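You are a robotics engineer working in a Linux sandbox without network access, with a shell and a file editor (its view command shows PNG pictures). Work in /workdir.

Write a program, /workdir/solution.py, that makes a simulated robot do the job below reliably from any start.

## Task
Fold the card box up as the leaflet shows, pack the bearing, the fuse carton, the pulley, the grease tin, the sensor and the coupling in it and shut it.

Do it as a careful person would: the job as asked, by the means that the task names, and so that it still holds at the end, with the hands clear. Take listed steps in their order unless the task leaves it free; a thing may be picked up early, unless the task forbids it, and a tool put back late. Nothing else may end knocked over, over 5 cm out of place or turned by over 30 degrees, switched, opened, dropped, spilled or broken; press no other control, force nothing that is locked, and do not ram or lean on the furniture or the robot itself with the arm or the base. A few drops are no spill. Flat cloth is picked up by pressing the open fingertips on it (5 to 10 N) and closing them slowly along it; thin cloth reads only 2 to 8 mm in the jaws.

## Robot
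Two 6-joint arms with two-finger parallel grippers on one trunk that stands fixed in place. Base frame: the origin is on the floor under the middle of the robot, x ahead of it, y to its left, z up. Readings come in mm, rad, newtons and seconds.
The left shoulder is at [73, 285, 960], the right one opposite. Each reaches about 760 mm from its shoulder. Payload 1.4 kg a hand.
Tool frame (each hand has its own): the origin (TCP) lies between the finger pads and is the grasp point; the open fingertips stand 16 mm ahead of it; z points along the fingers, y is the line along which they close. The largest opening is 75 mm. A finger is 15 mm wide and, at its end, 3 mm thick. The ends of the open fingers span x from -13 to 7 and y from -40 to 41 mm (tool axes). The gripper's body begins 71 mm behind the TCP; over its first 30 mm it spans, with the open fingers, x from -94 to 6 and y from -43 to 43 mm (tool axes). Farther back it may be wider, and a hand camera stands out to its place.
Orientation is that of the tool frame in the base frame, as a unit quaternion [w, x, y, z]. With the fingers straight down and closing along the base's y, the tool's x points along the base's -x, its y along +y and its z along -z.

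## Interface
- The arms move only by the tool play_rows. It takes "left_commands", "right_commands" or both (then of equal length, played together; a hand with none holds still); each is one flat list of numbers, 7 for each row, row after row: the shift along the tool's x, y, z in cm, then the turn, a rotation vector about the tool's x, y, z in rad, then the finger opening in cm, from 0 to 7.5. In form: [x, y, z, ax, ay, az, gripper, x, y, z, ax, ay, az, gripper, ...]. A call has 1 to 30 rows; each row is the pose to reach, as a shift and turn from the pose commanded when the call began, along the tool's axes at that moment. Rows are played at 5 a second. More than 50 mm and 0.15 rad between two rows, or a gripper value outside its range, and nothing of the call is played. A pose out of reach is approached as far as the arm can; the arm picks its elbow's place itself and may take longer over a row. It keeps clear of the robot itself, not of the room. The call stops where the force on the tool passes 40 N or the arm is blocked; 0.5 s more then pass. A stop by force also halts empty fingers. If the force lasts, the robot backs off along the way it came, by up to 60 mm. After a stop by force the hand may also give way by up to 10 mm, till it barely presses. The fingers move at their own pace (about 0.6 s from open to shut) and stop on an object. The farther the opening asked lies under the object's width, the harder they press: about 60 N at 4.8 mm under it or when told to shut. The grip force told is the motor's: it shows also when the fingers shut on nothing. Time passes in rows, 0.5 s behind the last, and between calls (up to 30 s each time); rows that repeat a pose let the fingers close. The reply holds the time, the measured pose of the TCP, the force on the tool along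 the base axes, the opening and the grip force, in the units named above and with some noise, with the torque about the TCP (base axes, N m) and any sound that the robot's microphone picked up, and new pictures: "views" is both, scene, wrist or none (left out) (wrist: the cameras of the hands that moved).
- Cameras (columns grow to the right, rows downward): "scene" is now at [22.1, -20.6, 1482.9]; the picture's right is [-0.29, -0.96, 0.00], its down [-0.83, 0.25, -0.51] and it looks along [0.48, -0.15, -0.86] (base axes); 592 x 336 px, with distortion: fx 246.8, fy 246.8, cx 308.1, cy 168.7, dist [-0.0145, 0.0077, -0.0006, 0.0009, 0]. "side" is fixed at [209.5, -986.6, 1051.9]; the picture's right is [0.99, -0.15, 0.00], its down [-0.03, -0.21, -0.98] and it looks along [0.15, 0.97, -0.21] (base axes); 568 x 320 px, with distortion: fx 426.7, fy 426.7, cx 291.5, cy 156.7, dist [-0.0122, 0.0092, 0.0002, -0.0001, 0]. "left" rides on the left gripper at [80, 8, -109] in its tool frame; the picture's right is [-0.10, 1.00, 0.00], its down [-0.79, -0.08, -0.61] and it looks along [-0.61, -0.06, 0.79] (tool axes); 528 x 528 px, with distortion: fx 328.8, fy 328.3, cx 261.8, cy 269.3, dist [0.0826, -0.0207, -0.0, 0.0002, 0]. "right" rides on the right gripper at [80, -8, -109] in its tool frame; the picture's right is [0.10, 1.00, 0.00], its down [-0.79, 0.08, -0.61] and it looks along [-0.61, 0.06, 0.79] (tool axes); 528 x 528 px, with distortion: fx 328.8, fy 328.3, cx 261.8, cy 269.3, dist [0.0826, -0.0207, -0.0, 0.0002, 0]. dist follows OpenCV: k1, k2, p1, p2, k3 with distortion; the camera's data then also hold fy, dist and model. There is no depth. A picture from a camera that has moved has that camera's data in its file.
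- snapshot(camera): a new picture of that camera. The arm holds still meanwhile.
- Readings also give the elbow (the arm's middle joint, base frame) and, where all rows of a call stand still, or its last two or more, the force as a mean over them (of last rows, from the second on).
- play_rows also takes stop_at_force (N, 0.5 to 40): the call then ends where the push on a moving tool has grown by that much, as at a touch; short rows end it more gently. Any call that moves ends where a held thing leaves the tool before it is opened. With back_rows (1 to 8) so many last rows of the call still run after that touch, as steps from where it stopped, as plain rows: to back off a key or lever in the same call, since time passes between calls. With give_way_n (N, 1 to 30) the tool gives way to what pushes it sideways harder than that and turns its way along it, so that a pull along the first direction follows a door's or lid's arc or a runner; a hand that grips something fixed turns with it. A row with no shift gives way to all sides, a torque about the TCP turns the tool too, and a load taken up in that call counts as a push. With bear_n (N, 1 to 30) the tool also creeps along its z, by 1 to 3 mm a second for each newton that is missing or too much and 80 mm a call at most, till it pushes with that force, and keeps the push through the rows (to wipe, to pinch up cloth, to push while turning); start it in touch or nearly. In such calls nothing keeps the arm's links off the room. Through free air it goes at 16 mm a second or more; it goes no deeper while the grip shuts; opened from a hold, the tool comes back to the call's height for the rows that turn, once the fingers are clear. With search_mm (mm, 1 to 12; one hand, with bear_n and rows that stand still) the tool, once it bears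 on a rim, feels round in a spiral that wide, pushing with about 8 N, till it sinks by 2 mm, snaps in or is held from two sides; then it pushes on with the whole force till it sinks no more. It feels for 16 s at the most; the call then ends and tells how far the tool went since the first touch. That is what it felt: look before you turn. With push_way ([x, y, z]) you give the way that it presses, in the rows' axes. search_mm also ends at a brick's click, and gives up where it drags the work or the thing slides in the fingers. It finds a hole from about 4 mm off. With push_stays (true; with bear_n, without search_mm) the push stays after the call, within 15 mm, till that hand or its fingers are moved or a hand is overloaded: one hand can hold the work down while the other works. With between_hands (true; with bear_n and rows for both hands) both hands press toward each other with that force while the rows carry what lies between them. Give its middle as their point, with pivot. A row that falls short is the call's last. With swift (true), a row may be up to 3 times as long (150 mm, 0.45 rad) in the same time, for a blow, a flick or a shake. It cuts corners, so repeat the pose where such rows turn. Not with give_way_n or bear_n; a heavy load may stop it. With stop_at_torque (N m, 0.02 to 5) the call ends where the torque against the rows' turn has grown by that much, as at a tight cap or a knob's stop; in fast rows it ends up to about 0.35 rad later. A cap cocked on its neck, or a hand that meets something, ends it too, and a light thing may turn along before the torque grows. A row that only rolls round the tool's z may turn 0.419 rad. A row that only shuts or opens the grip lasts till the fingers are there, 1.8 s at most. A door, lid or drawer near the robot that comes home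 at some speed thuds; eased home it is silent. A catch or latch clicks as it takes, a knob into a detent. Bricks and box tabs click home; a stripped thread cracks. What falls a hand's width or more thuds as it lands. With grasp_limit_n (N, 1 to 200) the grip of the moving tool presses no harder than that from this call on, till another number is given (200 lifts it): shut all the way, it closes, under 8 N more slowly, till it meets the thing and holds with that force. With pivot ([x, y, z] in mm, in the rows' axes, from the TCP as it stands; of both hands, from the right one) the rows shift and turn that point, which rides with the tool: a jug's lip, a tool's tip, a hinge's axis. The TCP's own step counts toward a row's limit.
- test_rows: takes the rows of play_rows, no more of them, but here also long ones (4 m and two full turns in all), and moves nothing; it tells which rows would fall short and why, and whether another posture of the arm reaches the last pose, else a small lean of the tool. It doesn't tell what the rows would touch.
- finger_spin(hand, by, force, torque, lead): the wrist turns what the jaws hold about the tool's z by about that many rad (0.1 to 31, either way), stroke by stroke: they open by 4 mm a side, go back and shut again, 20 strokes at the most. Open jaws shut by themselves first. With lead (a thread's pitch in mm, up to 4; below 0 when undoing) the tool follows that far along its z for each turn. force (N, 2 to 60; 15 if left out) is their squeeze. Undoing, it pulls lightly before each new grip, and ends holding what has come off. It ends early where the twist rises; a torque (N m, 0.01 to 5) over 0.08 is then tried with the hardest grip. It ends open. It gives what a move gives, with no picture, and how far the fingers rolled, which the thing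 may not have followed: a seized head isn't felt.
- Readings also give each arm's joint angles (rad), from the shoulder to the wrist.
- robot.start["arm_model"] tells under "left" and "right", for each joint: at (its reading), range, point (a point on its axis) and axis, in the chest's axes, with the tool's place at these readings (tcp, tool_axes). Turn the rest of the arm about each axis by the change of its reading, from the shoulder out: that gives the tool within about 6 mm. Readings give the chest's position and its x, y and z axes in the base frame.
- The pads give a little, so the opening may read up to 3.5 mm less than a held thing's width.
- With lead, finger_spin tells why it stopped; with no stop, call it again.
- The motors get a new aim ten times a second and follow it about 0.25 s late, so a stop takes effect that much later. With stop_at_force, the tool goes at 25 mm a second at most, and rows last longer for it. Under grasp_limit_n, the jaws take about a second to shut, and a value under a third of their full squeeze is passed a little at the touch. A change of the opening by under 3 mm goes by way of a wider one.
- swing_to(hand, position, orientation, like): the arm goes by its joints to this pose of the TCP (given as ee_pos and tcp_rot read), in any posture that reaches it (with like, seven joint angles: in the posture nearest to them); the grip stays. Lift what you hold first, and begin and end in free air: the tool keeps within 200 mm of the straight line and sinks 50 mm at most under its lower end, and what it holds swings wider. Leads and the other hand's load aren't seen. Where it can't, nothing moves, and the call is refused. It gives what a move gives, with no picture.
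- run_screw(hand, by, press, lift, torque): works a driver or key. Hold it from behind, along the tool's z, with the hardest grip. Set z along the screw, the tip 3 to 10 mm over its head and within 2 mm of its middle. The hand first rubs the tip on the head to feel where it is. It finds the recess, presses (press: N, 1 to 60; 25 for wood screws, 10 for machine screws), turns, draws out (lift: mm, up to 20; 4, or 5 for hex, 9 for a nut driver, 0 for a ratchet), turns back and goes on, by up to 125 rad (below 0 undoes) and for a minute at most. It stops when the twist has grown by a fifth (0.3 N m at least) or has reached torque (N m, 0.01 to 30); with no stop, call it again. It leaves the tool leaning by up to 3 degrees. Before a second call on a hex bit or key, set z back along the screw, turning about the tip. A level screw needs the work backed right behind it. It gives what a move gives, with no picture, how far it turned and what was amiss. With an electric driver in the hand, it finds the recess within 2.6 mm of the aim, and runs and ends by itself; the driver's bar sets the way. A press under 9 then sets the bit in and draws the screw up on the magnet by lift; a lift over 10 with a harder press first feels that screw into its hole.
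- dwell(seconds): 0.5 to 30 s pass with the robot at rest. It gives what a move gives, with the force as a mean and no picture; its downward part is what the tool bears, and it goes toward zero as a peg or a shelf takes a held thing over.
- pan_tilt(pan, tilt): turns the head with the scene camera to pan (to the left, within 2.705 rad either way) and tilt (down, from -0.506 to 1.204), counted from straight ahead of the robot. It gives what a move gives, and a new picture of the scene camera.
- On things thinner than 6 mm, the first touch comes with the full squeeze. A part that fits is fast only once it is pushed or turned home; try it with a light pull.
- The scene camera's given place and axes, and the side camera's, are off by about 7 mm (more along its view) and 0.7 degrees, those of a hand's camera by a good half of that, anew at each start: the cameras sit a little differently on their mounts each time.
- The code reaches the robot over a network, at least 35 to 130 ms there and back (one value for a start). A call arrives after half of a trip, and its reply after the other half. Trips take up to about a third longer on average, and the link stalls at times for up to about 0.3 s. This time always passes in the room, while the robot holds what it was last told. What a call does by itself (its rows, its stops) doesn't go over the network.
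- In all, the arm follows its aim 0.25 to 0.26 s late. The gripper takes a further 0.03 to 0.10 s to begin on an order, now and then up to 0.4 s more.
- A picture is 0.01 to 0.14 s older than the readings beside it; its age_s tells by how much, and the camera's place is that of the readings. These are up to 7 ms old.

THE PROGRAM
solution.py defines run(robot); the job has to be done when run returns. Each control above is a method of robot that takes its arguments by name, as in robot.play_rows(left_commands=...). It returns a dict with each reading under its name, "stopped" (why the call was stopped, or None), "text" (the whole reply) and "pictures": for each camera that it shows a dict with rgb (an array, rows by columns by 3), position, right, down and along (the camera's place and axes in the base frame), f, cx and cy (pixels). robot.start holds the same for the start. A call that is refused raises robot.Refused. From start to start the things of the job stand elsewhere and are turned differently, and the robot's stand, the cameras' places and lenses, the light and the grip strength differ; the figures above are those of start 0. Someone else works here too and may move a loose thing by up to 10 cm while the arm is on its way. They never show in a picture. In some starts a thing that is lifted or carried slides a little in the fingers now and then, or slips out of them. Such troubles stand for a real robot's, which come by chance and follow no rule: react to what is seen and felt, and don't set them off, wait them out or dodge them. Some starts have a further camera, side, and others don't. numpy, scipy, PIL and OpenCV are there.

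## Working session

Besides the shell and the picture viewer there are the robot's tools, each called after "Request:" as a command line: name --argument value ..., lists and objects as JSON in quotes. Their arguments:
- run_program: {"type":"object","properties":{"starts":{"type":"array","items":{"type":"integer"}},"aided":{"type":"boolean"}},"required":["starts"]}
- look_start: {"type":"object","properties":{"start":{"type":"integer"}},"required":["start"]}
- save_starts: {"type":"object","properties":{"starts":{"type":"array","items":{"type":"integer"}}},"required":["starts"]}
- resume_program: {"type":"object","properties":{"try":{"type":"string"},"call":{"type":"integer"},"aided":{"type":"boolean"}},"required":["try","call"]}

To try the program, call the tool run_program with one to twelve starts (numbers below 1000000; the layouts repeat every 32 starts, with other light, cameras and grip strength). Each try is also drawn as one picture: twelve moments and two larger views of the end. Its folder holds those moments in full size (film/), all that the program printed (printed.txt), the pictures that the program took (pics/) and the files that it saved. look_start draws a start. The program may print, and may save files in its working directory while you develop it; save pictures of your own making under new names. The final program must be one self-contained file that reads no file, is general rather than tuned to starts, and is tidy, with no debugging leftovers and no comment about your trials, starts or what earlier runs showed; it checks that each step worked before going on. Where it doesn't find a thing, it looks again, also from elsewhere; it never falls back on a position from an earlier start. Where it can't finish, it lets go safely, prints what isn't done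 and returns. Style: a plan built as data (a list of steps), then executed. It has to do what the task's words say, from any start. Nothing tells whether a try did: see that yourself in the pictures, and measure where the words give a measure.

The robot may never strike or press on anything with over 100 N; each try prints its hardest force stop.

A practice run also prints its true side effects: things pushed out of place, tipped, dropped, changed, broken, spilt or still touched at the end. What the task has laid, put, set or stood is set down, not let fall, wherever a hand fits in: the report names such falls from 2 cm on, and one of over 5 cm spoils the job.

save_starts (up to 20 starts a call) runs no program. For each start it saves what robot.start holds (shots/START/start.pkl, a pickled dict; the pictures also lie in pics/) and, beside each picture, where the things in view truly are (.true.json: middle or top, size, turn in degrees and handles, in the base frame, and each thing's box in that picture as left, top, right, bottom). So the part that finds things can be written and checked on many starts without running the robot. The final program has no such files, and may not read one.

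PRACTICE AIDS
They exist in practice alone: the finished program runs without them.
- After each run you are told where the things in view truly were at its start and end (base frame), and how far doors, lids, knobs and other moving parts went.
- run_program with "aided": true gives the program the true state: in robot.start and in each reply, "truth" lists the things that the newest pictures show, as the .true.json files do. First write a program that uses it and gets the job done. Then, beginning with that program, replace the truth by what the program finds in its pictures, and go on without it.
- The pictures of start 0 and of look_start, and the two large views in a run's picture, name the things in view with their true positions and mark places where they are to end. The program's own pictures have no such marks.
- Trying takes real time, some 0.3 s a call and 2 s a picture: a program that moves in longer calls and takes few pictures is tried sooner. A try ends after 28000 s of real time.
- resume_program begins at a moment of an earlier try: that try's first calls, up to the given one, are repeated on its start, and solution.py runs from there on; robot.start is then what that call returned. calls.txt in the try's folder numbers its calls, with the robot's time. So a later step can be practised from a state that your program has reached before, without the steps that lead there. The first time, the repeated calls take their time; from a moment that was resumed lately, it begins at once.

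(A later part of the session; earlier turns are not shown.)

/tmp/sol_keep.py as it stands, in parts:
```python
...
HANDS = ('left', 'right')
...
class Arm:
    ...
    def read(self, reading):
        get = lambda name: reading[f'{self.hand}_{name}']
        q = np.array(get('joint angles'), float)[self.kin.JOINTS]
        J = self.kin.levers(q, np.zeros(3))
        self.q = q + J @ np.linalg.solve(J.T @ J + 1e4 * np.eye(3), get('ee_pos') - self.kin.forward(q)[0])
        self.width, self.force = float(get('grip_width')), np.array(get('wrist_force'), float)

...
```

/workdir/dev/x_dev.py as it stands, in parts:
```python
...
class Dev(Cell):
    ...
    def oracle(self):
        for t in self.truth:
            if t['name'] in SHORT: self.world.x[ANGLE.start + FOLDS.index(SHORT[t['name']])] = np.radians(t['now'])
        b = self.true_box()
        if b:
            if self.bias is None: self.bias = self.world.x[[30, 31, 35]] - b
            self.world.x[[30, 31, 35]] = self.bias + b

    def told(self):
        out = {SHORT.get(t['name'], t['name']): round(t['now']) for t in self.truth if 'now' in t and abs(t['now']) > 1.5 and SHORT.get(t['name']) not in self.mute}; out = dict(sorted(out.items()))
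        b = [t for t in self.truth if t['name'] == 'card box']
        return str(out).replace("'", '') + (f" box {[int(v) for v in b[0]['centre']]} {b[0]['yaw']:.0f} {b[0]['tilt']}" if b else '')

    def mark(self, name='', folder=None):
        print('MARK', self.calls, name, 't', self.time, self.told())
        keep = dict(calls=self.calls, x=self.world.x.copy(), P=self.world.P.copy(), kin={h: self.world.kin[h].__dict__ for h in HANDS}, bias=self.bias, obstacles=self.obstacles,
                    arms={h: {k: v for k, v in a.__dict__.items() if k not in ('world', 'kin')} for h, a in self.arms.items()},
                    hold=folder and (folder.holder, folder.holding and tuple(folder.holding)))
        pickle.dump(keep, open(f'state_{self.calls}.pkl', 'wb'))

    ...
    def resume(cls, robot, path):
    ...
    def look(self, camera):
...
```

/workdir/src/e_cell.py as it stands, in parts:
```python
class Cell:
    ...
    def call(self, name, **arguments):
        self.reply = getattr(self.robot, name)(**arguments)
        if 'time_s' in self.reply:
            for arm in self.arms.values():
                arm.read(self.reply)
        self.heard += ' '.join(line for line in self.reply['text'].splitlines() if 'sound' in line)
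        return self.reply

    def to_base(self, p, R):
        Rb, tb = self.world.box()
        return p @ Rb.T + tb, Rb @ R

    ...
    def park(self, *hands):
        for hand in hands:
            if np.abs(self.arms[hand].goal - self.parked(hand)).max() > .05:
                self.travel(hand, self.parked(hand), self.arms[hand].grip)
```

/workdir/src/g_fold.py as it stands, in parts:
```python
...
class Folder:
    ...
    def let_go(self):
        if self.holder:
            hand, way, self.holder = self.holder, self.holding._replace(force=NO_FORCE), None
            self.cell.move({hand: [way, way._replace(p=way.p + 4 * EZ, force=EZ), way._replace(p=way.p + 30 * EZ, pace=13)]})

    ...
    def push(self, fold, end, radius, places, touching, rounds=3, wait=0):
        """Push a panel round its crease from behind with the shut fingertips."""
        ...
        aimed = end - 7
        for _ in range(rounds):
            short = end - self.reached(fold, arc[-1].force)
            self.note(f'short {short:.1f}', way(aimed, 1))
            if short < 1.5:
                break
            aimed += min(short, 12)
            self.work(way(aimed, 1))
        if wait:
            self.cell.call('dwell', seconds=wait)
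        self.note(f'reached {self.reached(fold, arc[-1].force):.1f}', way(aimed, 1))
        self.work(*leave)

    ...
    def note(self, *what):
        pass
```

View /workdir/runs/034_start30/film.png

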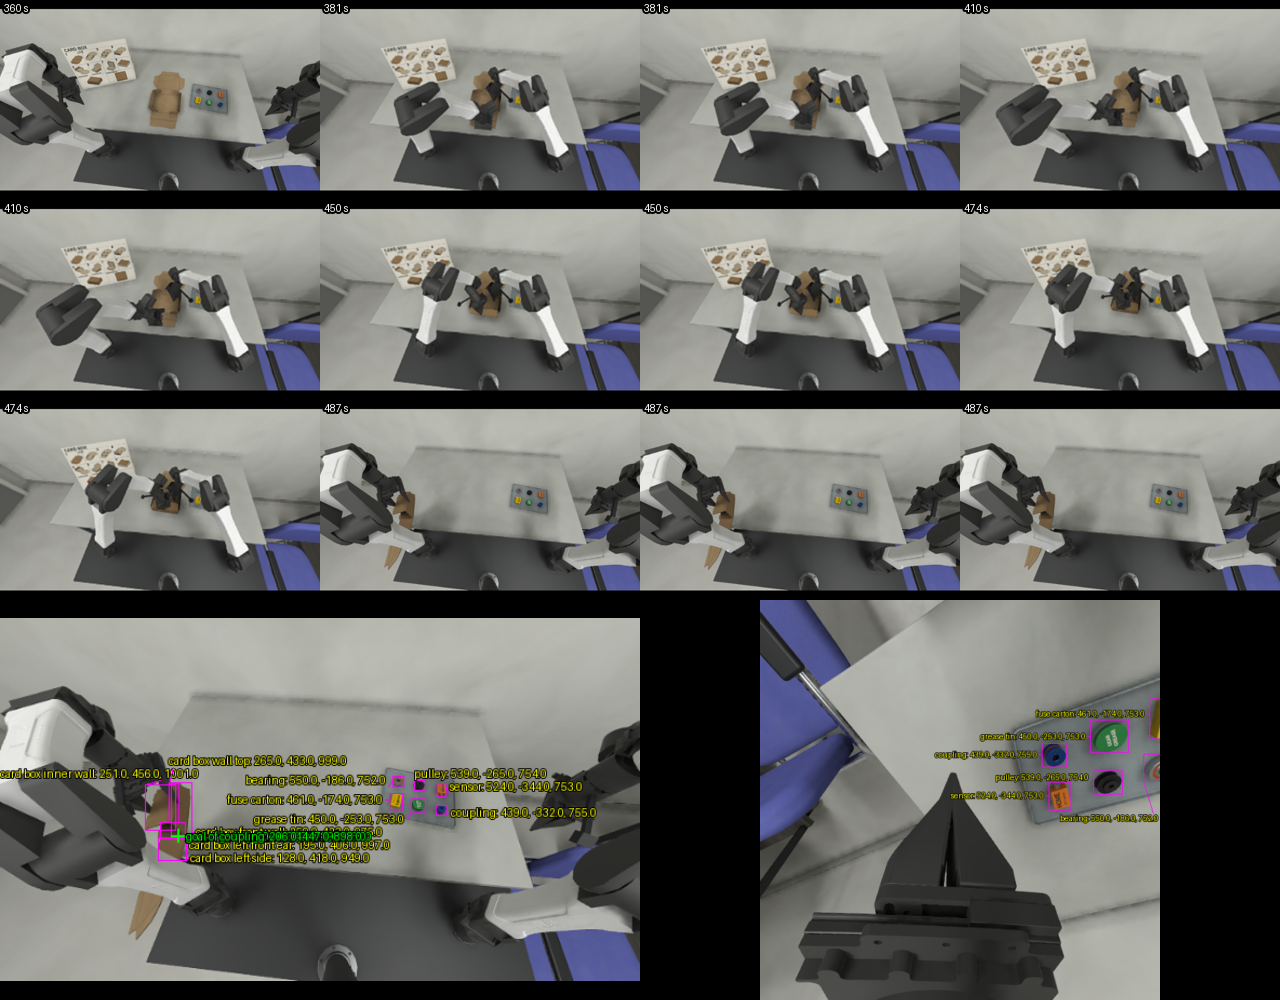

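View /workdir/runs/034_start30/p157_left.png

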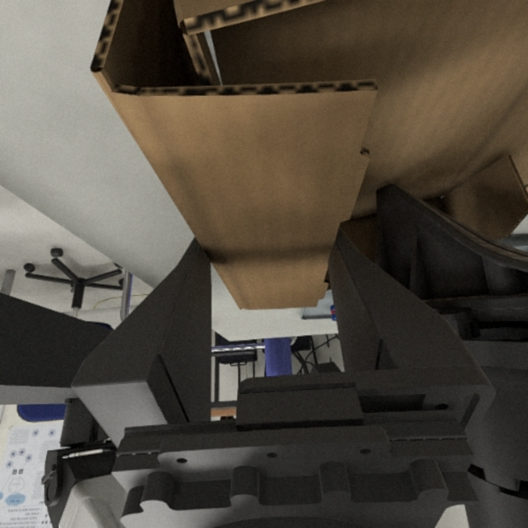

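```bash
cd /workdir && cat dev/mk.sh dev/last.sh && cat dev/fake.py && cat dev/c_see0.py && ls runs/029_start30 runs/027_start30 | grep state; tail -20 runs/029_start30/solution.py
```

```text
#!/bin/bash
cd /workdir; cat > /tmp/run_now.py; cat src/a_math.py src/b_box.py src/c_shape.py dev/c_see0.py src/d_move.py src/e_cell.py src/g_fold.py dev/x_dev.py /tmp/run_now.py > solution.py; python3 -m py_compile solution.py
#!/bin/bash
cd /workdir; d=$(ls -d runs/* | tail -1); echo $d; grep -v "stops so far: [0-9]*'\]" $d/printed.txt | cut -c1-260; date
"""Dry run of solution.py on a robot that follows its commands."""
import sys, os, re, pickle, runpy, numpy as np, time
os.makedirs('/tmp/dry', exist_ok=True); os.chdir('/tmp/dry')
G = runpy.run_path('/workdir/solution.py'); globals().update({k: v for k, v in G.items() if not k.startswith('__')})
st = pickle.load(open(f'/workdir/shots/{sys.argv[1]}/start.pkl', 'rb'))
class Fake:
    start = st; t = 0
    def reply(self):
        c = Fake.cell; r = dict(time_s=round(self.t, 1), text='time_s', stopped=None, pictures=st['pictures'], truth=[])
        for h, a in c.arms.items():
            q = np.zeros(7); q[a.kin.JOINTS] = a.goal
            r.update({h + '_joint angles': q, h + '_ee_pos': a.kin.forward(a.goal)[0], h + '_grip_width': a.grip, h + '_wrist_force': np.zeros(3), h + '_grasp_force': 0})
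        return r
    def play_rows(self, **kw):
        rows = [np.reshape(v, (-1, 7)) for k, v in kw.items() if k.endswith('commands')]; self.t += .2 * len(rows[0]) + .65; return self.reply()
    def __getattr__(self, n): return lambda **kw: self.reply()
D = G['Dev']; call = D.call
def spy(self, n, **kw): Fake.cell = self; return call(self, n, **kw)
D.call = spy
F = G['Folder']
if hasattr(F, 'push'):
    pry, push = F.pry, F.push
    def setang(self, fold, a): self.world.x[ANGLE.start + FOLDS.index(fold)] = np.radians(a)
    def pry2(self, fold, r, pl, sq, end, *a, **k): o = pry(self, fold, r, pl, sq, end, *a, **k); setang(self, fold, rest(end)); return o
    def push2(self, fold, end, *a, **k): push(self, fold, end, *a, **k); setang(self, fold, rest(end))
    F.push = push2; F.pry = pry2
    roll = F.roll
    def roll2(self): roll(self); [setang(self, n, 90) for n in 'front top inner side_l side_r ear_fl ear_fr'.split()]
    F.roll = roll2
    curl = F.curl
    def curl2(self, *a, **k): curl(self, *a, **k); setang(self, 'front', 30); setang(self, 'top', 60)
    F.curl = curl2
t = time.time(); G['run'](Fake()); print('cpu', time.time() - t)


def _samples():
    rows = []
    def add(panel, a, b, kind, step=5.0):
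        a, b = vec(*a), vec(*b); L = np.linalg.norm(b - a); n = max(1, int(L / step))
        for t in (np.arange(n) + .5) / n:
            rows.append((NAMES.index(panel), kind, *(a + (b - a) * t), *((b - a) / L)))
    for name, (parent, point, axis, outline) in PANELS.items():
        hinges = [(vec(*PANELS[n][1]), PANELS[n][2][:2], n) for n in FOLDS if n == name or PANELS[n][0] == name]
        for a, b in zip(outline, outline[1:] + outline[:1]):
            on = [n for c, ax, n in hinges if all(abs((p[0] - c[0]) * ax[1] - (p[1] - c[1]) * ax[0]) < .1 for p in (a, b))]
            if not on:
                if name == 'inner' and a[1] == b[1]:
                    for sg in (1, -1):
                        add(name, *[(sg * x, y) for x, y in TABS][::sg], 0)
                    add(name, (-30, a[1]), (30, a[1]), 0)
                else:
                    add(name, a, b, 0)
            elif name in on and name not in ('top', 'inner', 'front'):
                add(name, a, b, 1, 7.0)
    for slot in (SLOT, mirrored(SLOT)):
        add('base', slot[0], slot[1], 0); add('base', slot[2], slot[3], 0)
    return np.array(rows)


SAMPLES = _samples()
TIP_SEEN = np.array([[6.5, -39.3, 16.0], [6.5, 39.3, 16.0]])


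class Picture:
    def __init__(self, camera, data, joints=None, slack=None):
        self.camera, self.data, self.joints, self.slack = camera, data, joints, slack
        self.rgb = data['rgb'].astype(np.float32)
        self.R = Rotation.from_matrix(np.array([data['right'], data['down'], data['along']]).T).as_matrix()
        self.t = np.array(data['position'], float)
        self.K = np.array([[data['f'], 0, data['cx']], [0, data.get('fy', data['f']), data['cy']], [0, 0, 1]])
        self.dist = np.array(data.get('dist', np.zeros(5)), float)
        self.warm = gaussian_filter(self.rgb[..., 0] - self.rgb[..., 2], 0.7)
        self.grey = gaussian_filter(self.rgb.mean(2), 0.7)

    def pixels(self, Y):
        z = np.maximum(Y[..., 2], 1e-3)
        x, y = Y[..., 0] / z, Y[..., 1] / z
        r2 = np.minimum(x * x + y * y, 3.0)
        k1, k2, p1, p2, k3 = self.dist
        d = 1 + r2 * (k1 + r2 * (k2 + r2 * k3))
        return np.stack([self.K[0, 0] * (x * d + 2 * p1 * x * y + p2 * (r2 + 2 * x * x)) + self.K[0, 2],
                         self.K[1, 1] * (y * d + p1 * (r2 + 2 * y * y) + 2 * p2 * x * y) + self.K[1, 2]], -1)

    def rays(self, uv):
        xy = cv2.undistortPoints(np.array(uv, float).reshape(1, -1, 2), self.K, self.dist).reshape(-1, 2)
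        return np.c_[xy, np.ones(len(xy))]


def sample(image, uv, order=1, outside=0.0):
    return map_coordinates(image, [uv[..., 1], uv[..., 0]], order=order, cval=outside)


OFFSET = {'left': slice(0, 6), 'right': slice(12, 18)}
MOUNT = {'left': slice(6, 12), 'right': slice(18, 24), 'scene': slice(24, 30)}
BOX = slice(30, 36)
ANGLE = slice(36, 50)
SHAKE = slice(50, 56)
PLAY = vec(.005, .001, .001, .002, .002, .001)


class World:
    def __init__(self, kin):
        self.kin = kin
        self.x = np.zeros(56); self.x[32] = TABLE
        arm = [.025] * 3 + [.04] * 3 + [4.] * 3 + [.007] * 3
        self.P = np.diag(np.array(arm * 2 + [7.] * 3 + [.012] * 3 + [20, 20, 1, 1e-3, 1e-3, .1] + [1e-3] * 14 + [1] * 6) ** 2)

    def box(self, x=None):
        b = (self.x if x is None else x)[BOX]
        return turn(vec(b[3], b[4], 0)) @ turn(EZ * b[5]), b[:3]

    def angles(self, x=None):
        return dict(zip(FOLDS, np.degrees((self.x if x is None else x)[ANGLE])))

    def camera(self, pic, x=None):
        x = self.x if x is None else x
        m, s = x[MOUNT[pic.camera]], x[SHAKE]
        R, t = pic.R @ turn(m[3:]), pic.t + pic.R @ m[:3]
        if pic.camera in HANDS:
            k = self.kin[pic.camera]
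            (p0, R0), (p1, R1) = k.forward(pic.joints), k.forward(pic.joints + x[OFFSET[pic.camera]] - PLAY * pic.slack)
            R, t = R1 @ R0.T @ R, p1 + R1 @ R0.T @ (t - p0)
        return turn(s[3:]) @ R, t + s[:3]

    def twists(self, pic, x):
        R, t = self.camera(pic, x)
        out = np.zeros((6, len(x)))
        for part in (MOUNT[pic.camera], OFFSET.get(pic.camera), SHAKE):
            for i in range(part.start, part.stop) if part else ():
                y = x.copy(); y[i] += 1e-5
                R2, t2 = self.camera(pic, y); D = R2 @ R.T
                out[:, i] = np.r_[t2 - t, D[2, 1], D[0, 2], D[1, 0]] / 1e-5
        return R, t, out

    def solve(self, x, J, r, sigma, soft):
        info = np.linalg.inv(self.P); d = np.zeros(len(x))
        for k in range(7):
            e = (r - J @ d) / sigma
            w = 1 / sigma ** 2 / (1 + (e / max(1.2, soft / (1 + k))) ** 2)
            H = info + J.T @ (J * w[:, None])
            d = np.linalg.solve(H, J.T @ (w * r) + info @ (self.x - x))
        return x + d, np.linalg.inv(H), r - J @ d

    def fit_tips(self, pic, uv, half):
        p, B = self.kin[pic.camera].forward(pic.joints)
        pts = (TIP_SEEN + [[0, 37.5 - half, 0], [0, half - 37.5, 0]]) @ B.T + p
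        def model(x):
            m = x[MOUNT[pic.camera]]
            return pic.pixels((pts - pic.t - pic.R @ m[:3]) @ (pic.R @ turn(m[3:]))).ravel()
        x = self.x.copy()
        for _ in range(3):
            J = np.array([(model(x + e * 1e-5) - model(x)) / 1e-5 for e in np.eye(len(x))]).T
            x, P, e = self.solve(x, J, uv.ravel() - model(x), np.full(4, .8), 100)
        self.x, self.P = x, P

    def fit_flat(self, pic, ranges=(8, 4, 3), mask=None):
        self.x[SHAKE] = 0; self.P[SHAKE, :] = 0; self.P[:, SHAKE] = 0
        self.P[SHAKE, SHAKE] = np.diag(np.array([.7] * 3 + [.003] * 3 if pic.camera in HANDS else [.1] * 3 + [1e-4] * 3) ** 2)
        x = self.x.copy(); S = SAMPLES
        keep = ~((S[:, 1] == 0) & (np.abs(S[:, 2]) > 90) & (np.abs(S[:, 2]) < 97) & (np.abs(S[:, 3]) < 128)); S = S[keep]
        if pic.camera == 'scene': S = S[(S[:, 1] == 0) & (S[:, 0] > 0)]
        dark = cv2.dilate(((pic.grey < .55 * np.percentile(pic.grey, 75)) & (pic.warm < .25 * pic.grey)).astype(np.uint8), np.ones((3, 3)))
        dark = cv2.dilate(cv2.morphologyEx(dark, cv2.MORPH_OPEN, np.ones((7, 7))), np.ones((3, 3))).astype(float)
        for rg in ranges:
            Rc, tc, T = self.twists(pic, x); Rb, tb = self.box(x)
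            X = np.c_[S[:, 2:4], np.full(len(S), CARD)] @ Rb.T + tb
            along = np.c_[S[:, 4:6], np.zeros(len(S))] @ Rb.T; out = np.cross(along, Rb[:, 2])
            see = lambda X: pic.pixels((X - tc) @ Rc)
            uv = see(X); d = see(X + along) - uv; d /= np.linalg.norm(d, axis=1)[:, None] + 1e-9; n = np.c_[d[:, 1], -d[:, 0]]
            n *= np.sign(((see(X + out) - uv) * n).sum(1))[:, None]
            s = np.arange(-rg - 6, rg + 6.01, .5); line = uv[:, None] + n[:, None] * s[None, :, None]
            bad = sample(dark, line, 0, 1) > 0
            w = sample(pic.warm, line); g = (np.roll(w, 2, 1) - np.roll(w, -2, 1)) / 10
            v = gaussian_filter1d(sample(pic.grey, line), 2, 1); g2 = ((np.roll(v, 10, 1) + np.roll(v, -10, 1)) / 2 - v) / 2
            g = np.where(S[:, 1:2] == 0, g, g2 * (rg <= 8))
            g[bad | np.roll(bad, 4, 1) | np.roll(bad, -4, 1)] = 0; g[:, :12] = 0; g[:, -12:] = 0
            k = np.clip(g.argmax(1), 1, len(s) - 2); i = np.arange(len(k))
            ok = (g[i, k] > 1) & (k > 12) & (k < len(s) - 13) & ~bad[:, len(s) // 2] & ((X - tc) @ Rc[:, 2] > 30)
            off = s[k] + .5 * np.clip(.5 * (g[i, k - 1] - g[i, k + 1]) / (g[i, k - 1] - 2 * g[i, k] + g[i, k + 1] - 1e-6), -1, 1)
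            G = np.stack([((see(X + e * .1) - uv) * n).sum(1) * 10 for e in np.eye(3)], 1)
            J = -np.c_[G, np.cross(X - tc, G)] @ T
            J[:, BOX] = np.c_[G, np.cross(X - tb, G)]
            x, P, e = self.solve(x, J[ok], off[ok], np.where(S[ok, 1] == 0, 1., 1.6) * max(1, rg / 6), rg)
        self.x, self.P = x, P
        return ok.sum(), np.median(np.abs(e))

    def ortho(self, pic, xs, ys, z=TABLE + CARD):
        R, t = self.camera(pic); gx, gy = np.meshgrid(xs, ys, indexing='ij')
        return pic.pixels((np.stack([gx, gy, gx * 0 + z], -1) - t) @ R)

    def find_blank(self, pic):
        xs, ys = np.arange(-100, 1000, 5.), np.arange(-600, 900, 5.)
        uv = self.ortho(pic, xs, ys)
        hue = np.log((pic.rgb[..., 0] + 8) / (pic.rgb[..., 2] + 8)); hue -= np.median(hue)
        seen = sample(np.clip((hue - .12) / .2, 0, 1) * (pic.grey > .3 * np.median(pic.grey)), uv).astype(np.float32)
        best = (-1e9,)
        for yaw in np.arange(-180, 180, 3.):
            T = np.zeros((150, 150), np.uint8)
            for *_, outline in PANELS.values():
                cv2.fillPoly(T, [np.round(((np.array(outline) @ rz(yaw)[:2, :2].T)[:, ::-1] / 5 + 75) * 16).astype(np.int32)], 1, shift=4)
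            T = 2. * T - cv2.dilate(T, np.ones((11, 11)))
            _, score, _, at = cv2.minMaxLoc(cv2.matchTemplate(seen, T.astype(np.float32), cv2.TM_CCORR))
            best = max(best, (score / (T > 0).sum(), xs[at[1] + 75], ys[at[0] + 75], np.radians(yaw)))
        self.x[[30, 31, 35]] = best[1:]
        return best[0]


def find_tips(world, pics):
    pic = pics[0]; v = np.max([p.rgb.max(2) / np.percentile(p.rgb.max(2), 80) for p in pics], 0)
    p, B = world.kin[pic.camera].forward(pic.joints); out = []
    for u0, v0 in np.round(pic.pixels((TIP_SEEN @ B.T + p - pic.t) @ pic.R)).astype(int):
        w = gaussian_filter(v[v0 - 45:v0 + 70, u0 - 60:u0 + 60], .6)
        level = (np.percentile(w[-10:], 15) + np.median(w[:30])) / 2
        n, lab = cv2.connectedComponents((w < level).astype(np.uint8))
        ys, xs = np.nonzero(lab == np.bincount(lab[-1][lab[-1] > 0]).argmax())
        top = ys.min(); u = xs[ys <= top + 2].mean()
        column = w[max(top - 4, 0):top + 5, int(round(u))]
        y = max(top - 4, 0) - .5 + np.clip((column - column[-1]) / (column[0] - column[-1] + 1e-6), 0, 1).sum()
        out.append((u0 - 60 + u, v0 - 45 + y))
    return np.array(out)
state_55.pkl
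state_100.pkl
state_108.pkl
state_112.pkl
state_116.pkl
state_89.pkl
state_96.pkl
            for i, way in enumerate(ways):
                b = arm.body(q[i], way.grip); kill(c.room(b) < 8, f'room{i}'); b = placed(b[:, :-4], -tb @ Rb, Rb.T)
                for bounds, (name, (R, t)) in zip(BOUNDS, panel_poses({**c.world.angles(), **way.folds}).items()):
                    g = block_gaps((b[..., :3] - t) @ R, *bounds) - b[..., 3]
                    if name not in touching: kill(g[:, :2 * len(FINGER)].min(1) < 3, f'{i}:{name}:finger')
                    kill(g[:, 2 * len(FINGER):].min(1) < 3, f'{i}:{name}:body')
            print(hand, dict(n), 'ok', alive.sum(), 'holds', alive.any() and weight and len(self.holds(OTHER[hand], weight, [pick(w, alive.argmax()) for w in ways])[0]))
def run(robot):
    c, f = Dev.resume(robot, '/workdir/runs/027_start30/state_55.pkl')
    c.call('dwell', seconds=.5); c.oracle()
    name = 'side_r'
    for k in range(3):
        f.pry(name, 49, (0, -30, 30), (22, 44), 11, [name, 'base']); c.oracle()
        if c.world.angles()[name] > 10: break
    else: return
    f.push(name, 95, 36, (0, -30, 30), [name], wait=25); print(c.told()); c.call('dwell', seconds=10); print(c.told()); c.oracle()
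    f.push(name, 143, 38, (0, -30, 30), [name]); c.oracle(); c.mark(name, f)
    for name, place in (('ear_fr', 120), ('ear_br', 120), ('ear_fl', -120), ('ear_bl', -120)):
        f.push(name, 146, 42, (place, place * 1.05), [name]); c.oracle(); c.mark(name, f)
    f.let_go(); c.park(*HANDS); c.look('scene'); c.mark('ears', f)
```

```bash
cd /workdir && python3 - <<'E'
import re
s=open('src/g_fold.py').read()
s=s.replace("""        if wait:
            self.cell.call('dwell', seconds=wait)
        self.note(f'reached""","""        self.cell.wait(wait)
        self.note(f'reached""")
open('src/g_fold.py','w').write(s)
s=open('src/e_cell.py').read()
s=s.replace("""    def to_base(self""","""    def wait(self, seconds):
        for left in np.arange(seconds, 0, -30):
            self.call('dwell', seconds=float(np.clip(left, .5, 30)))

    def to_base(self""")
open('src/e_cell.py','w').write(s)
E
cat > /tmp/r.py <<'E'
def run(robot):
    c, f = Dev.resume(robot, '/workdir/runs/029_start30/state_89.pkl')
    c.oracle(); print(c.told())
    for name, wait in (('side_r', 30), ('side_r', 90), ('side_l', 60)):
        t = time.time()
        f.push(name, 140, 38, (0, -30, 30), [name], wait=wait); c.oracle(); print('WAITED', wait, time.time() - t, c.told())
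    c.mark('sides', f)
    for name, place, wait in (('ear_fr', 120, 20), ('ear_br', 120, 0), ('ear_fl', -120, 20), ('ear_bl', -120, 0)):
        f.push(name, 146, 42, (place, place * 1.05), [name], wait=wait); c.oracle(); c.mark(name, f)
    f.let_go(); c.park(*HANDS); c.look('scene'); c.mark('ears', f)
E
dev/mk.sh < /tmp/r.py
```

```text
(no output)
```

Request:
resume_program --try "029_start30" --call 89 --aided true

```text
start 30: the program ran to its end; ended at 637 s after 61 calls; force stops 0; side effects: none; picture: runs/035_start30/film.png
truly, at the start (base frame, mm): card box middle [422.0, 59.0, 741.0], turned -92.0 degrees; bearing middle [550.0, -186.0, 752.0], turned 177.0 degrees; card box inside top [424.0, 59.0, 743.0], turned -92.0 degrees; fuse carton middle [461.0, -174.0, 753.0], turned 168.0 degrees; pulley middle [539.0, -265.0, 754.0], turned 172.0 degrees; grease tin middle [450.0, -253.0, 753.0], turned -176.0 degrees; sensor middle [524.0, -344.0, 753.0], turned 175.0 degrees; coupling middle [439.0, -332.0, 755.0], turned 172.0 degrees; card box inner wall middle [265.0, 65.0, 741.0], turned to 0.0 degrees (shut 90.0, open 0.0); card box wall top middle [293.0, 64.0, 741.0], turned to -0.0 degrees (shut 90.0, open 0.0); card box front wall middle [321.0, 63.0, 741.0], turned to -0.0 degrees (shut 90.0, open 0.0); card box right front ear middle [316.0, -53.0, 741.0], turned to -0.0 degrees (shut 90.0, open 0.0); card box right side middle [418.0, -57.0, 741.0], turned to 0.0 degrees (shut 90.0, open 0.0); card box left front ear middle [323.0, 179.0, 741.0], turned to -0.0 degrees (shut 90.0, open 0.0); spares tray middle [495.0, -259.0, 746.0], turned 172.0 degrees; card box left side middle [426.0, 176.0, 741.0],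 turned to 0.0 degrees (shut 90.0, open 0.0)
truly, at the end (base frame, mm): card box middle [430.0, 82.0, 741.0], turned -97.0 degrees; bearing middle [550.0, -186.0, 752.0], turned 177.0 degrees; card box inside top [431.0, 82.0, 743.0], turned -97.0 degrees; fuse carton middle [461.0, -174.0, 753.0], turned 168.0 degrees; pulley middle [539.0, -265.0, 754.0], turned 172.0 degrees; grease tin middle [450.0, -253.0, 753.0], turned -176.0 degrees; sensor middle [524.0, -344.0, 753.0], turned 175.0 degrees; coupling middle [439.0, -332.0, 755.0], turned 172.0 degrees; spares tray middle [495.0, -259.0, 746.0], turned 172.0 degrees; card box left front ear middle [365.0, 162.0, 773.0], turned to 88.7 degrees (shut 90.0, open 0.0); card box left side middle [442.0, 180.0, 765.0], turned to 73.3 degrees (shut 90.0, open 0.0); card box inner wall middle [274.0, 102.0, 742.0], turned to 1.0 degrees (shut 90.0, open 0.0); card box wall top middle [302.0, 99.0, 742.0], turned to 0.7 degrees (shut 90.0, open 0.0); card box leaflet middle [645.0, 556.0, 873.0], turned -70.0 degrees; card box front wall middle [329.0, 95.0, 742.0], turned to 0.1 degrees (shut 90.0, open 0.0)
truly, parts that move: card box inner wall turns from 90 (shut) to 0 (open) degrees: 0 at the start, 0 to 2.2 on the way, 1 at the end; card box wall top turns from 90 (shut) to 0 (open) degrees: -0 at the start, -0 to 3.3 on the way, 0.7 at the end; card box front wall turns from 90 (shut) to 0 (open) degrees: -0 at the start, -7.2 to 0.1 on the way, 0.1 at the end; card box right front ear turns from 90 (shut) to 0 (open) degrees: -0 at the start, -17.1 to 20.2 on the way, 8.2 at the end; card box right side turns from 90 (shut) to 0 (open) degrees: 0 at the start, 0 to 142.2 on the way, 85 at the end; card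 box left front ear turns from 90 (shut) to 0 (open) degrees: -0 at the start, -18.1 to 148.3 on the way, 88.7 at the end; card box left side turns from 90 (shut) to 0 (open) degrees: 0 at the start, 0 to 141.9 on the way, 73.3 at the end; card box left back ear turns from 90 (shut) to 0 (open) degrees: -10.7 at the start, -18 to 154.4 on the way, 81.2 at the end
ox [454, 59, 742] -82 1
MARK 128 ear_fr t 540.6 {ear_fl: -11, ear_fr: 8, side_l: 83, side_r: 85} box [443, 68, 741] -89 0
> fold the ear_br: right cost 1.80 p [112 111  34] z [-20  42 -88] x [-42 -85 -31] hold [-36  44   4] [ 31   5 -95] [-51 -83 -21] 8.2s
 130 short 24.9 right at [74.  70.9 41.3] err [16.  21.6  2.2] felt [-1.2 -3.8  0.2] w 0.0 {ear_fl: -11, side_l: 82, side_r: 92} box [430, 82, 741] -97 0
 131 short 7.9 right at [72.5 60.1 42.7] err [ 7.8 18.5  4.2] felt [ 0.5 -2.8  0.2] w 0.0 {ear_fl: -11, side_l: 82, side_r: 88} box [430, 82, 741] -97 0
 132 short -4.1 right at [76.9 55.6 43.9] err [ 6.6 18.3  5.9] felt [ 0.2 -2.  -0.7] w 0.0 {ear_fl: -11, side_l: 82, side_r: 82} box [430, 82, 741] -97 0
 132 reached 150.1 right at [76.9 55.6 43.9] err [ 6.6 18.3  5.9] felt [ 0.2 -2.  -0.7] w 0.0 {ear_fl: -11, side_l: 82, side_r: 82} box [430, 82, 741] -97 0
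MARK 133 ear_br t 560.1 {ear_fl: -11, side_l: 82, side_r: 85} box [430, 82, 741] -97 0
> fold the ear_fl: left cost 0.34 p [-144  -97   23] z [  9  22 -97] x [-93  38   0] hold [54 22  4] [-17  12 -98] [ 15 -98 -15] 12.8s
 139 short 7.8 left at [-66.5 -50.1  32.8] err [-3.8 -4.2 -1.3] felt [-0.4  0.5  0.7] w 0.0 {ear_fl: 139, ear_fr: 8, side_l: 76, side_r: 85} box [430, 82, 741] -97 0
 140 short -2.3 left at [-69.5 -42.7  33.1] err [-2.7 -1.1 -0.5] felt [-0.5  0.5  0.1] w 0.0 {ear_fl: 147, ear_fr: 8, side_l: 73, side_r: 85} box [430, 82, 741] -97 0
 141 reached 149.3 left at [-69.7 -41.7  33.3] err [-3.  -0.1 -0.3] felt [-0.4  0.4  0.3] w 0.0 {ear_fl: 148, ear_fr: 8, side_l: 73, side_r: 85} box [430, 82, 741] -97 0
MARK 142 ear_fl t 613.5 {ear_fl: 89, ear_fr: 8, side_l: 73, side_r: 85} box [430, 82, 741] -97 0
> fold the ear_bl: left cost 0.80 p [-125  107   21] z [ 10  22 -97] x [ 39 -91 -17] hold [54 22  4] [-17  12 -98] [ 15 -98 -15] 3.7s
 144 short 3.4 left at [-71.7  47.4  35.3] err [-3.7  1.2 -3.1] felt [-0.2 -0.7 -0.4] w 0.0 {ear_fl: 89, ear_fr: 8, side_l: 81, side_r: 85} box [430, 82, 741] -97 0
 145 short -1.4 left at [-73.4  43.1  34. ] err [-3.5 -0.9 -3.9] felt [-0.4 -0.6  0.4] w 0.0 {ear_fl: 89, ear_fr: 8, side_l: 79, side_r: 85} box [430, 82, 741] -97 0
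 145 reached 147.4 left at [-73.4  43.1  34. ] err [-3.5 -0.9 -3.9] felt [-0.4 -0.6  0.4] w 0.0 {ear_fl: 89, ear_fr: 8, side_l: 79, side_r: 85} box [430, 82, 741] -97 0
MARK 146 ear_bl t 628.2 {ear_fl: 89, ear_fr: 8, side_l: 73, side_r: 85} box [430, 82, 741] -97 0
MARK 150 ears t 636.8 {ear_fl: 89, side_l: 73} box [430, 82, 741] -97 0
```

```bash
cd /workdir && dev/last.sh | grep -E "WAITED|reached|MARK|UTC" | cut -c1-220
```

```text
 95 reached 140.4 right at [60.3  0.2 26.2] err [0.5 0.2 3.6] felt [-4.2  0.6 -5.8] w 0.0 {ear_fl: -11, ear_fr: -14, side_l: 81, side_r: 141} box [422, 59, 741] -92 0
WAITED 30 53.63721799850464 {ear_fl: -11, side_l: 81, side_r: 84} box [422, 59, 741] -92 0
 104 reached 141.6 right at [60.5  0.9 24.9] err [0.3 0.9 1.8] felt [-3.9  0.5 -5.3] w 0.0 {ear_fl: -10, ear_fr: -17, side_l: 81, side_r: 142} box [422, 59, 741] -92 0
WAITED 90 111.46239614486694 {ear_fl: -10, ear_fr: -5, side_l: 81, side_r: 85} box [422, 59, 741] -92 0
 116 reached 141.7 left at [-62.1  -3.2  23.6] err [ 0.1 -3.2 -2.3] felt [ 2.4  0.1 -3. ] w 0.0 {ear_fl: -18, ear_fr: -5, side_l: 142, side_r: 85} box [422, 59, 741] -92 0
WAITED 60 104.52536821365356 {ear_fl: -11, ear_fr: -5, side_l: 83, side_r: 85} box [422, 59, 741] -92 0
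MARK 117 sides t 476.4 {ear_fl: -11, ear_fr: -5, side_l: 83, side_r: 85} box [422, 59, 741] -92 0
 127 reached 354.8 right at [109.9 -69.1  28.8] err [ 26.5 -37.3  -2.1] felt [-1.6  6.8 -4.6] w 0.0 {ear_fl: -11, ear_fr: 20, front: -2, side_l: 83, side_r: 100, top: 2} box [454, 59, 742] -82 1
MARK 128 ear_fr t 540.6 {ear_fl: -11, ear_fr: 8, side_l: 83, side_r: 85} box [443, 68, 741] -89 0
 132 reached 150.1 right at [76.9 55.6 43.9] err [ 6.6 18.3  5.9] felt [ 0.2 -2.  -0.7] w 0.0 {ear_fl: -11, side_l: 82, side_r: 82} box [430, 82, 741] -97 0
MARK 133 ear_br t 560.1 {ear_fl: -11, side_l: 82, side_r: 85} box [430, 82, 741] -97 0
 141 reached 149.3 left at [-69.7 -41.7  33.3] err [-3.  -0.1 -0.3] felt [-0.4  0.4  0.3] w 0.0 {ear_fl: 148, ear_fr: 8, side_l: 73, side_r: 85} box [430, 82, 741] -97 0
MARK 142 ear_fl t 613.5 {ear_fl: 89, ear_fr: 8, side_l: 73, side_r: 85} box [430, 82, 741] -97 0
 145 reached 147.4 left at [-73.4  43.1  34. ] err [-3.5 -0.9 -3.9] felt [-0.4 -0.6  0.4] w 0.0 {ear_fl: 89, ear_fr: 8, side_l: 79, side_r: 85} box [430, 82, 741] -97 0
MARK 146 ear_bl t 628.2 {ear_fl: 89, ear_fr: 8, side_l: 73, side_r: 85} box [430, 82, 741] -97 0
MARK 150 ears t 636.8 {ear_fl: 89, side_l: 73} box [430, 82, 741] -97 0
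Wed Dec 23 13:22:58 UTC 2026
```

```bash
cd /workdir && dev/last.sh | sed -n '/MARK 117/,/MARK 128/p' | cut -c1-220; grep -A6 "fold the ear_fr" runs/029_start30/printed.txt | cut -c1-220;  dev/last.sh | grep '^>' 
```

```text
MARK 117 sides t 476.4 {ear_fl: -11, ear_fr: -5, side_l: 83, side_r: 85} box [422, 59, 741] -92 0
> fold the ear_fr: right cost 0.34 p [ 139 -102   26] z [ -8  23 -97] x [94 33  0] hold [-36  44   4] [ 31   5 -95] [-51 -83 -21] 21.8s
 123 short 90.1 right at [ 91.7 -91.2  28.1] err [ 30.3 -45.3  -4.8] felt [-2.   8.8 -7.2] w 0.0 {back: 2, ear_fl: -11, ear_fr: 20, front: -7, inner: 2, side_l: 83, side_r: 113, top: 3} box [439, 60, 744] -88 2
 124 short 83.1 right at [ 98.  -82.7  29. ] err [ 30.2 -43.1  -3.3] felt [-2.2  8.4 -6.4] w 0.0 {back: 2, ear_fl: -11, ear_fr: 19, front: -6, inner: 2, side_l: 83, side_r: 111, top: 3} box [445, 59, 744] -86 2
 125 short 80.9 right at [103.4 -75.5  28.8] err [ 28.1 -40.7  -2.8] felt [-2.   8.1 -6.9] w 0.0 {ear_fl: -11, ear_fr: 19, front: -5, inner: 2, side_l: 83, side_r: 108, top: 3} box [450, 58, 743] -84 1
 127 reached 354.8 right at [109.9 -69.1  28.8] err [ 26.5 -37.3  -2.1] felt [-1.6  6.8 -4.6] w 0.0 {ear_fl: -11, ear_fr: 20, front: -2, side_l: 83, side_r: 100, top: 2} box [454, 59, 742] -82 1
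MARK 128 ear_fr t 540.6 {ear_fl: -11, ear_fr: 8, side_l: 83, side_r: 85} box [443, 68, 741] -89 0
> fold the ear_fr: right cost 0.34 p [ 139 -105   19] z [-21  11 -97] x [ 93  31 -17] hold [-36  44   4] [ 31   5 -95] [-51 -83 -21] 21.1s
 94 short 1.8 right at [ 74.5 -50.3  34.8] err [ 8.3 -4.3 -2.2] felt [0.  1.  0.1] w 0.0 {ear_fr: 145, side_r: 73, side_l: 81, ear_bl: -11, ear_fl: -11} box [422, 59, 741] -92 0
 95 short 0.6 right at [ 74.6 -49.3  34.2] err [ 7.6 -4.3 -2.5] felt [-0.   1.1 -0.4] w 0.0 {ear_fr: 145, side_r: 71, side_l: 81, ear_bl: -11, ear_fl: -11} box [422, 59, 741] -92 0
 95 reached 145.4 right at [ 74.6 -49.3  34.2] err [ 7.6 -4.3 -2.5] felt [-0.   1.1 -0.4] w 0.0 {ear_fr: 145, side_r: 71, side_l: 81, ear_bl: -11, ear_fl: -11} box [422, 59, 741] -92 0
MARK 96 ear_fr t 285.6 {ear_fr: 77, side_l: 81, ear_bl: -11, side_r: 71, ear_fl: -11} box [422, 59, 741] -92 0
> fold the ear_br: right cost 1.15 p [122 111  28] z [-12  21 -97] x [-88 -48   0] hold [-36  44   4] [ 31   5 -95] [-51 -83 -21] 5.2s
 98 short 12.4 right at [74.6 55.  44.5] err [ 4.3  7.9 -0.6] felt [ 0.1 -1.7 -0.8] w 0.0 {ear_br: 143, side_r: 81, side_l: 81, ear_bl: -11, ear_fr: 77, ear_fl: -11} box [422, 59, 741] -92 0
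> fold the side_r: right cost 0.19 p [113   0  33] z [-57   0 -82] x [   0 -100    0] hold [-18   0   5] [ 21  35 -91] [ 27 -92 -29] 3.0s
> fold the side_r: right cost 0.19 p [108   0  36] z [-57   0 -82] x [   0 -100    0] hold [-18   0   5] [ 21  35 -91] [ 27 -92 -29] 3.2s
> fold the side_l: left cost 0.19 p [-110    0   35] z [ 57   0 -82] x [   0 -100    0] hold [0 0 4] [-16  14 -98] [  5 -99 -15] 2.5s
> fold the ear_fr: right cost 0.34 p [ 139 -102   26] z [ -8  23 -97] x [94 33  0] hold [-36  44   4] [ 31   5 -95] [-51 -83 -21] 21.8s
> fold the ear_br: right cost 1.80 p [112 111  34] z [-20  42 -88] x [-42 -85 -31] hold [-36  44   4] [ 31   5 -95] [-51 -83 -21] 8.2s
> fold the ear_fl: left cost 0.34 p [-144  -97   23] z [  9  22 -97] x [-93  38   0] hold [54 22  4] [-17  12 -98] [ 15 -98 -15] 12.8s
> fold the ear_bl: left cost 0.80 p [-125  107   21] z [ 10  22 -97] x [ 39 -91 -17] hold [54 22  4] [-17  12 -98] [ 15 -98 -15] 3.7s
```

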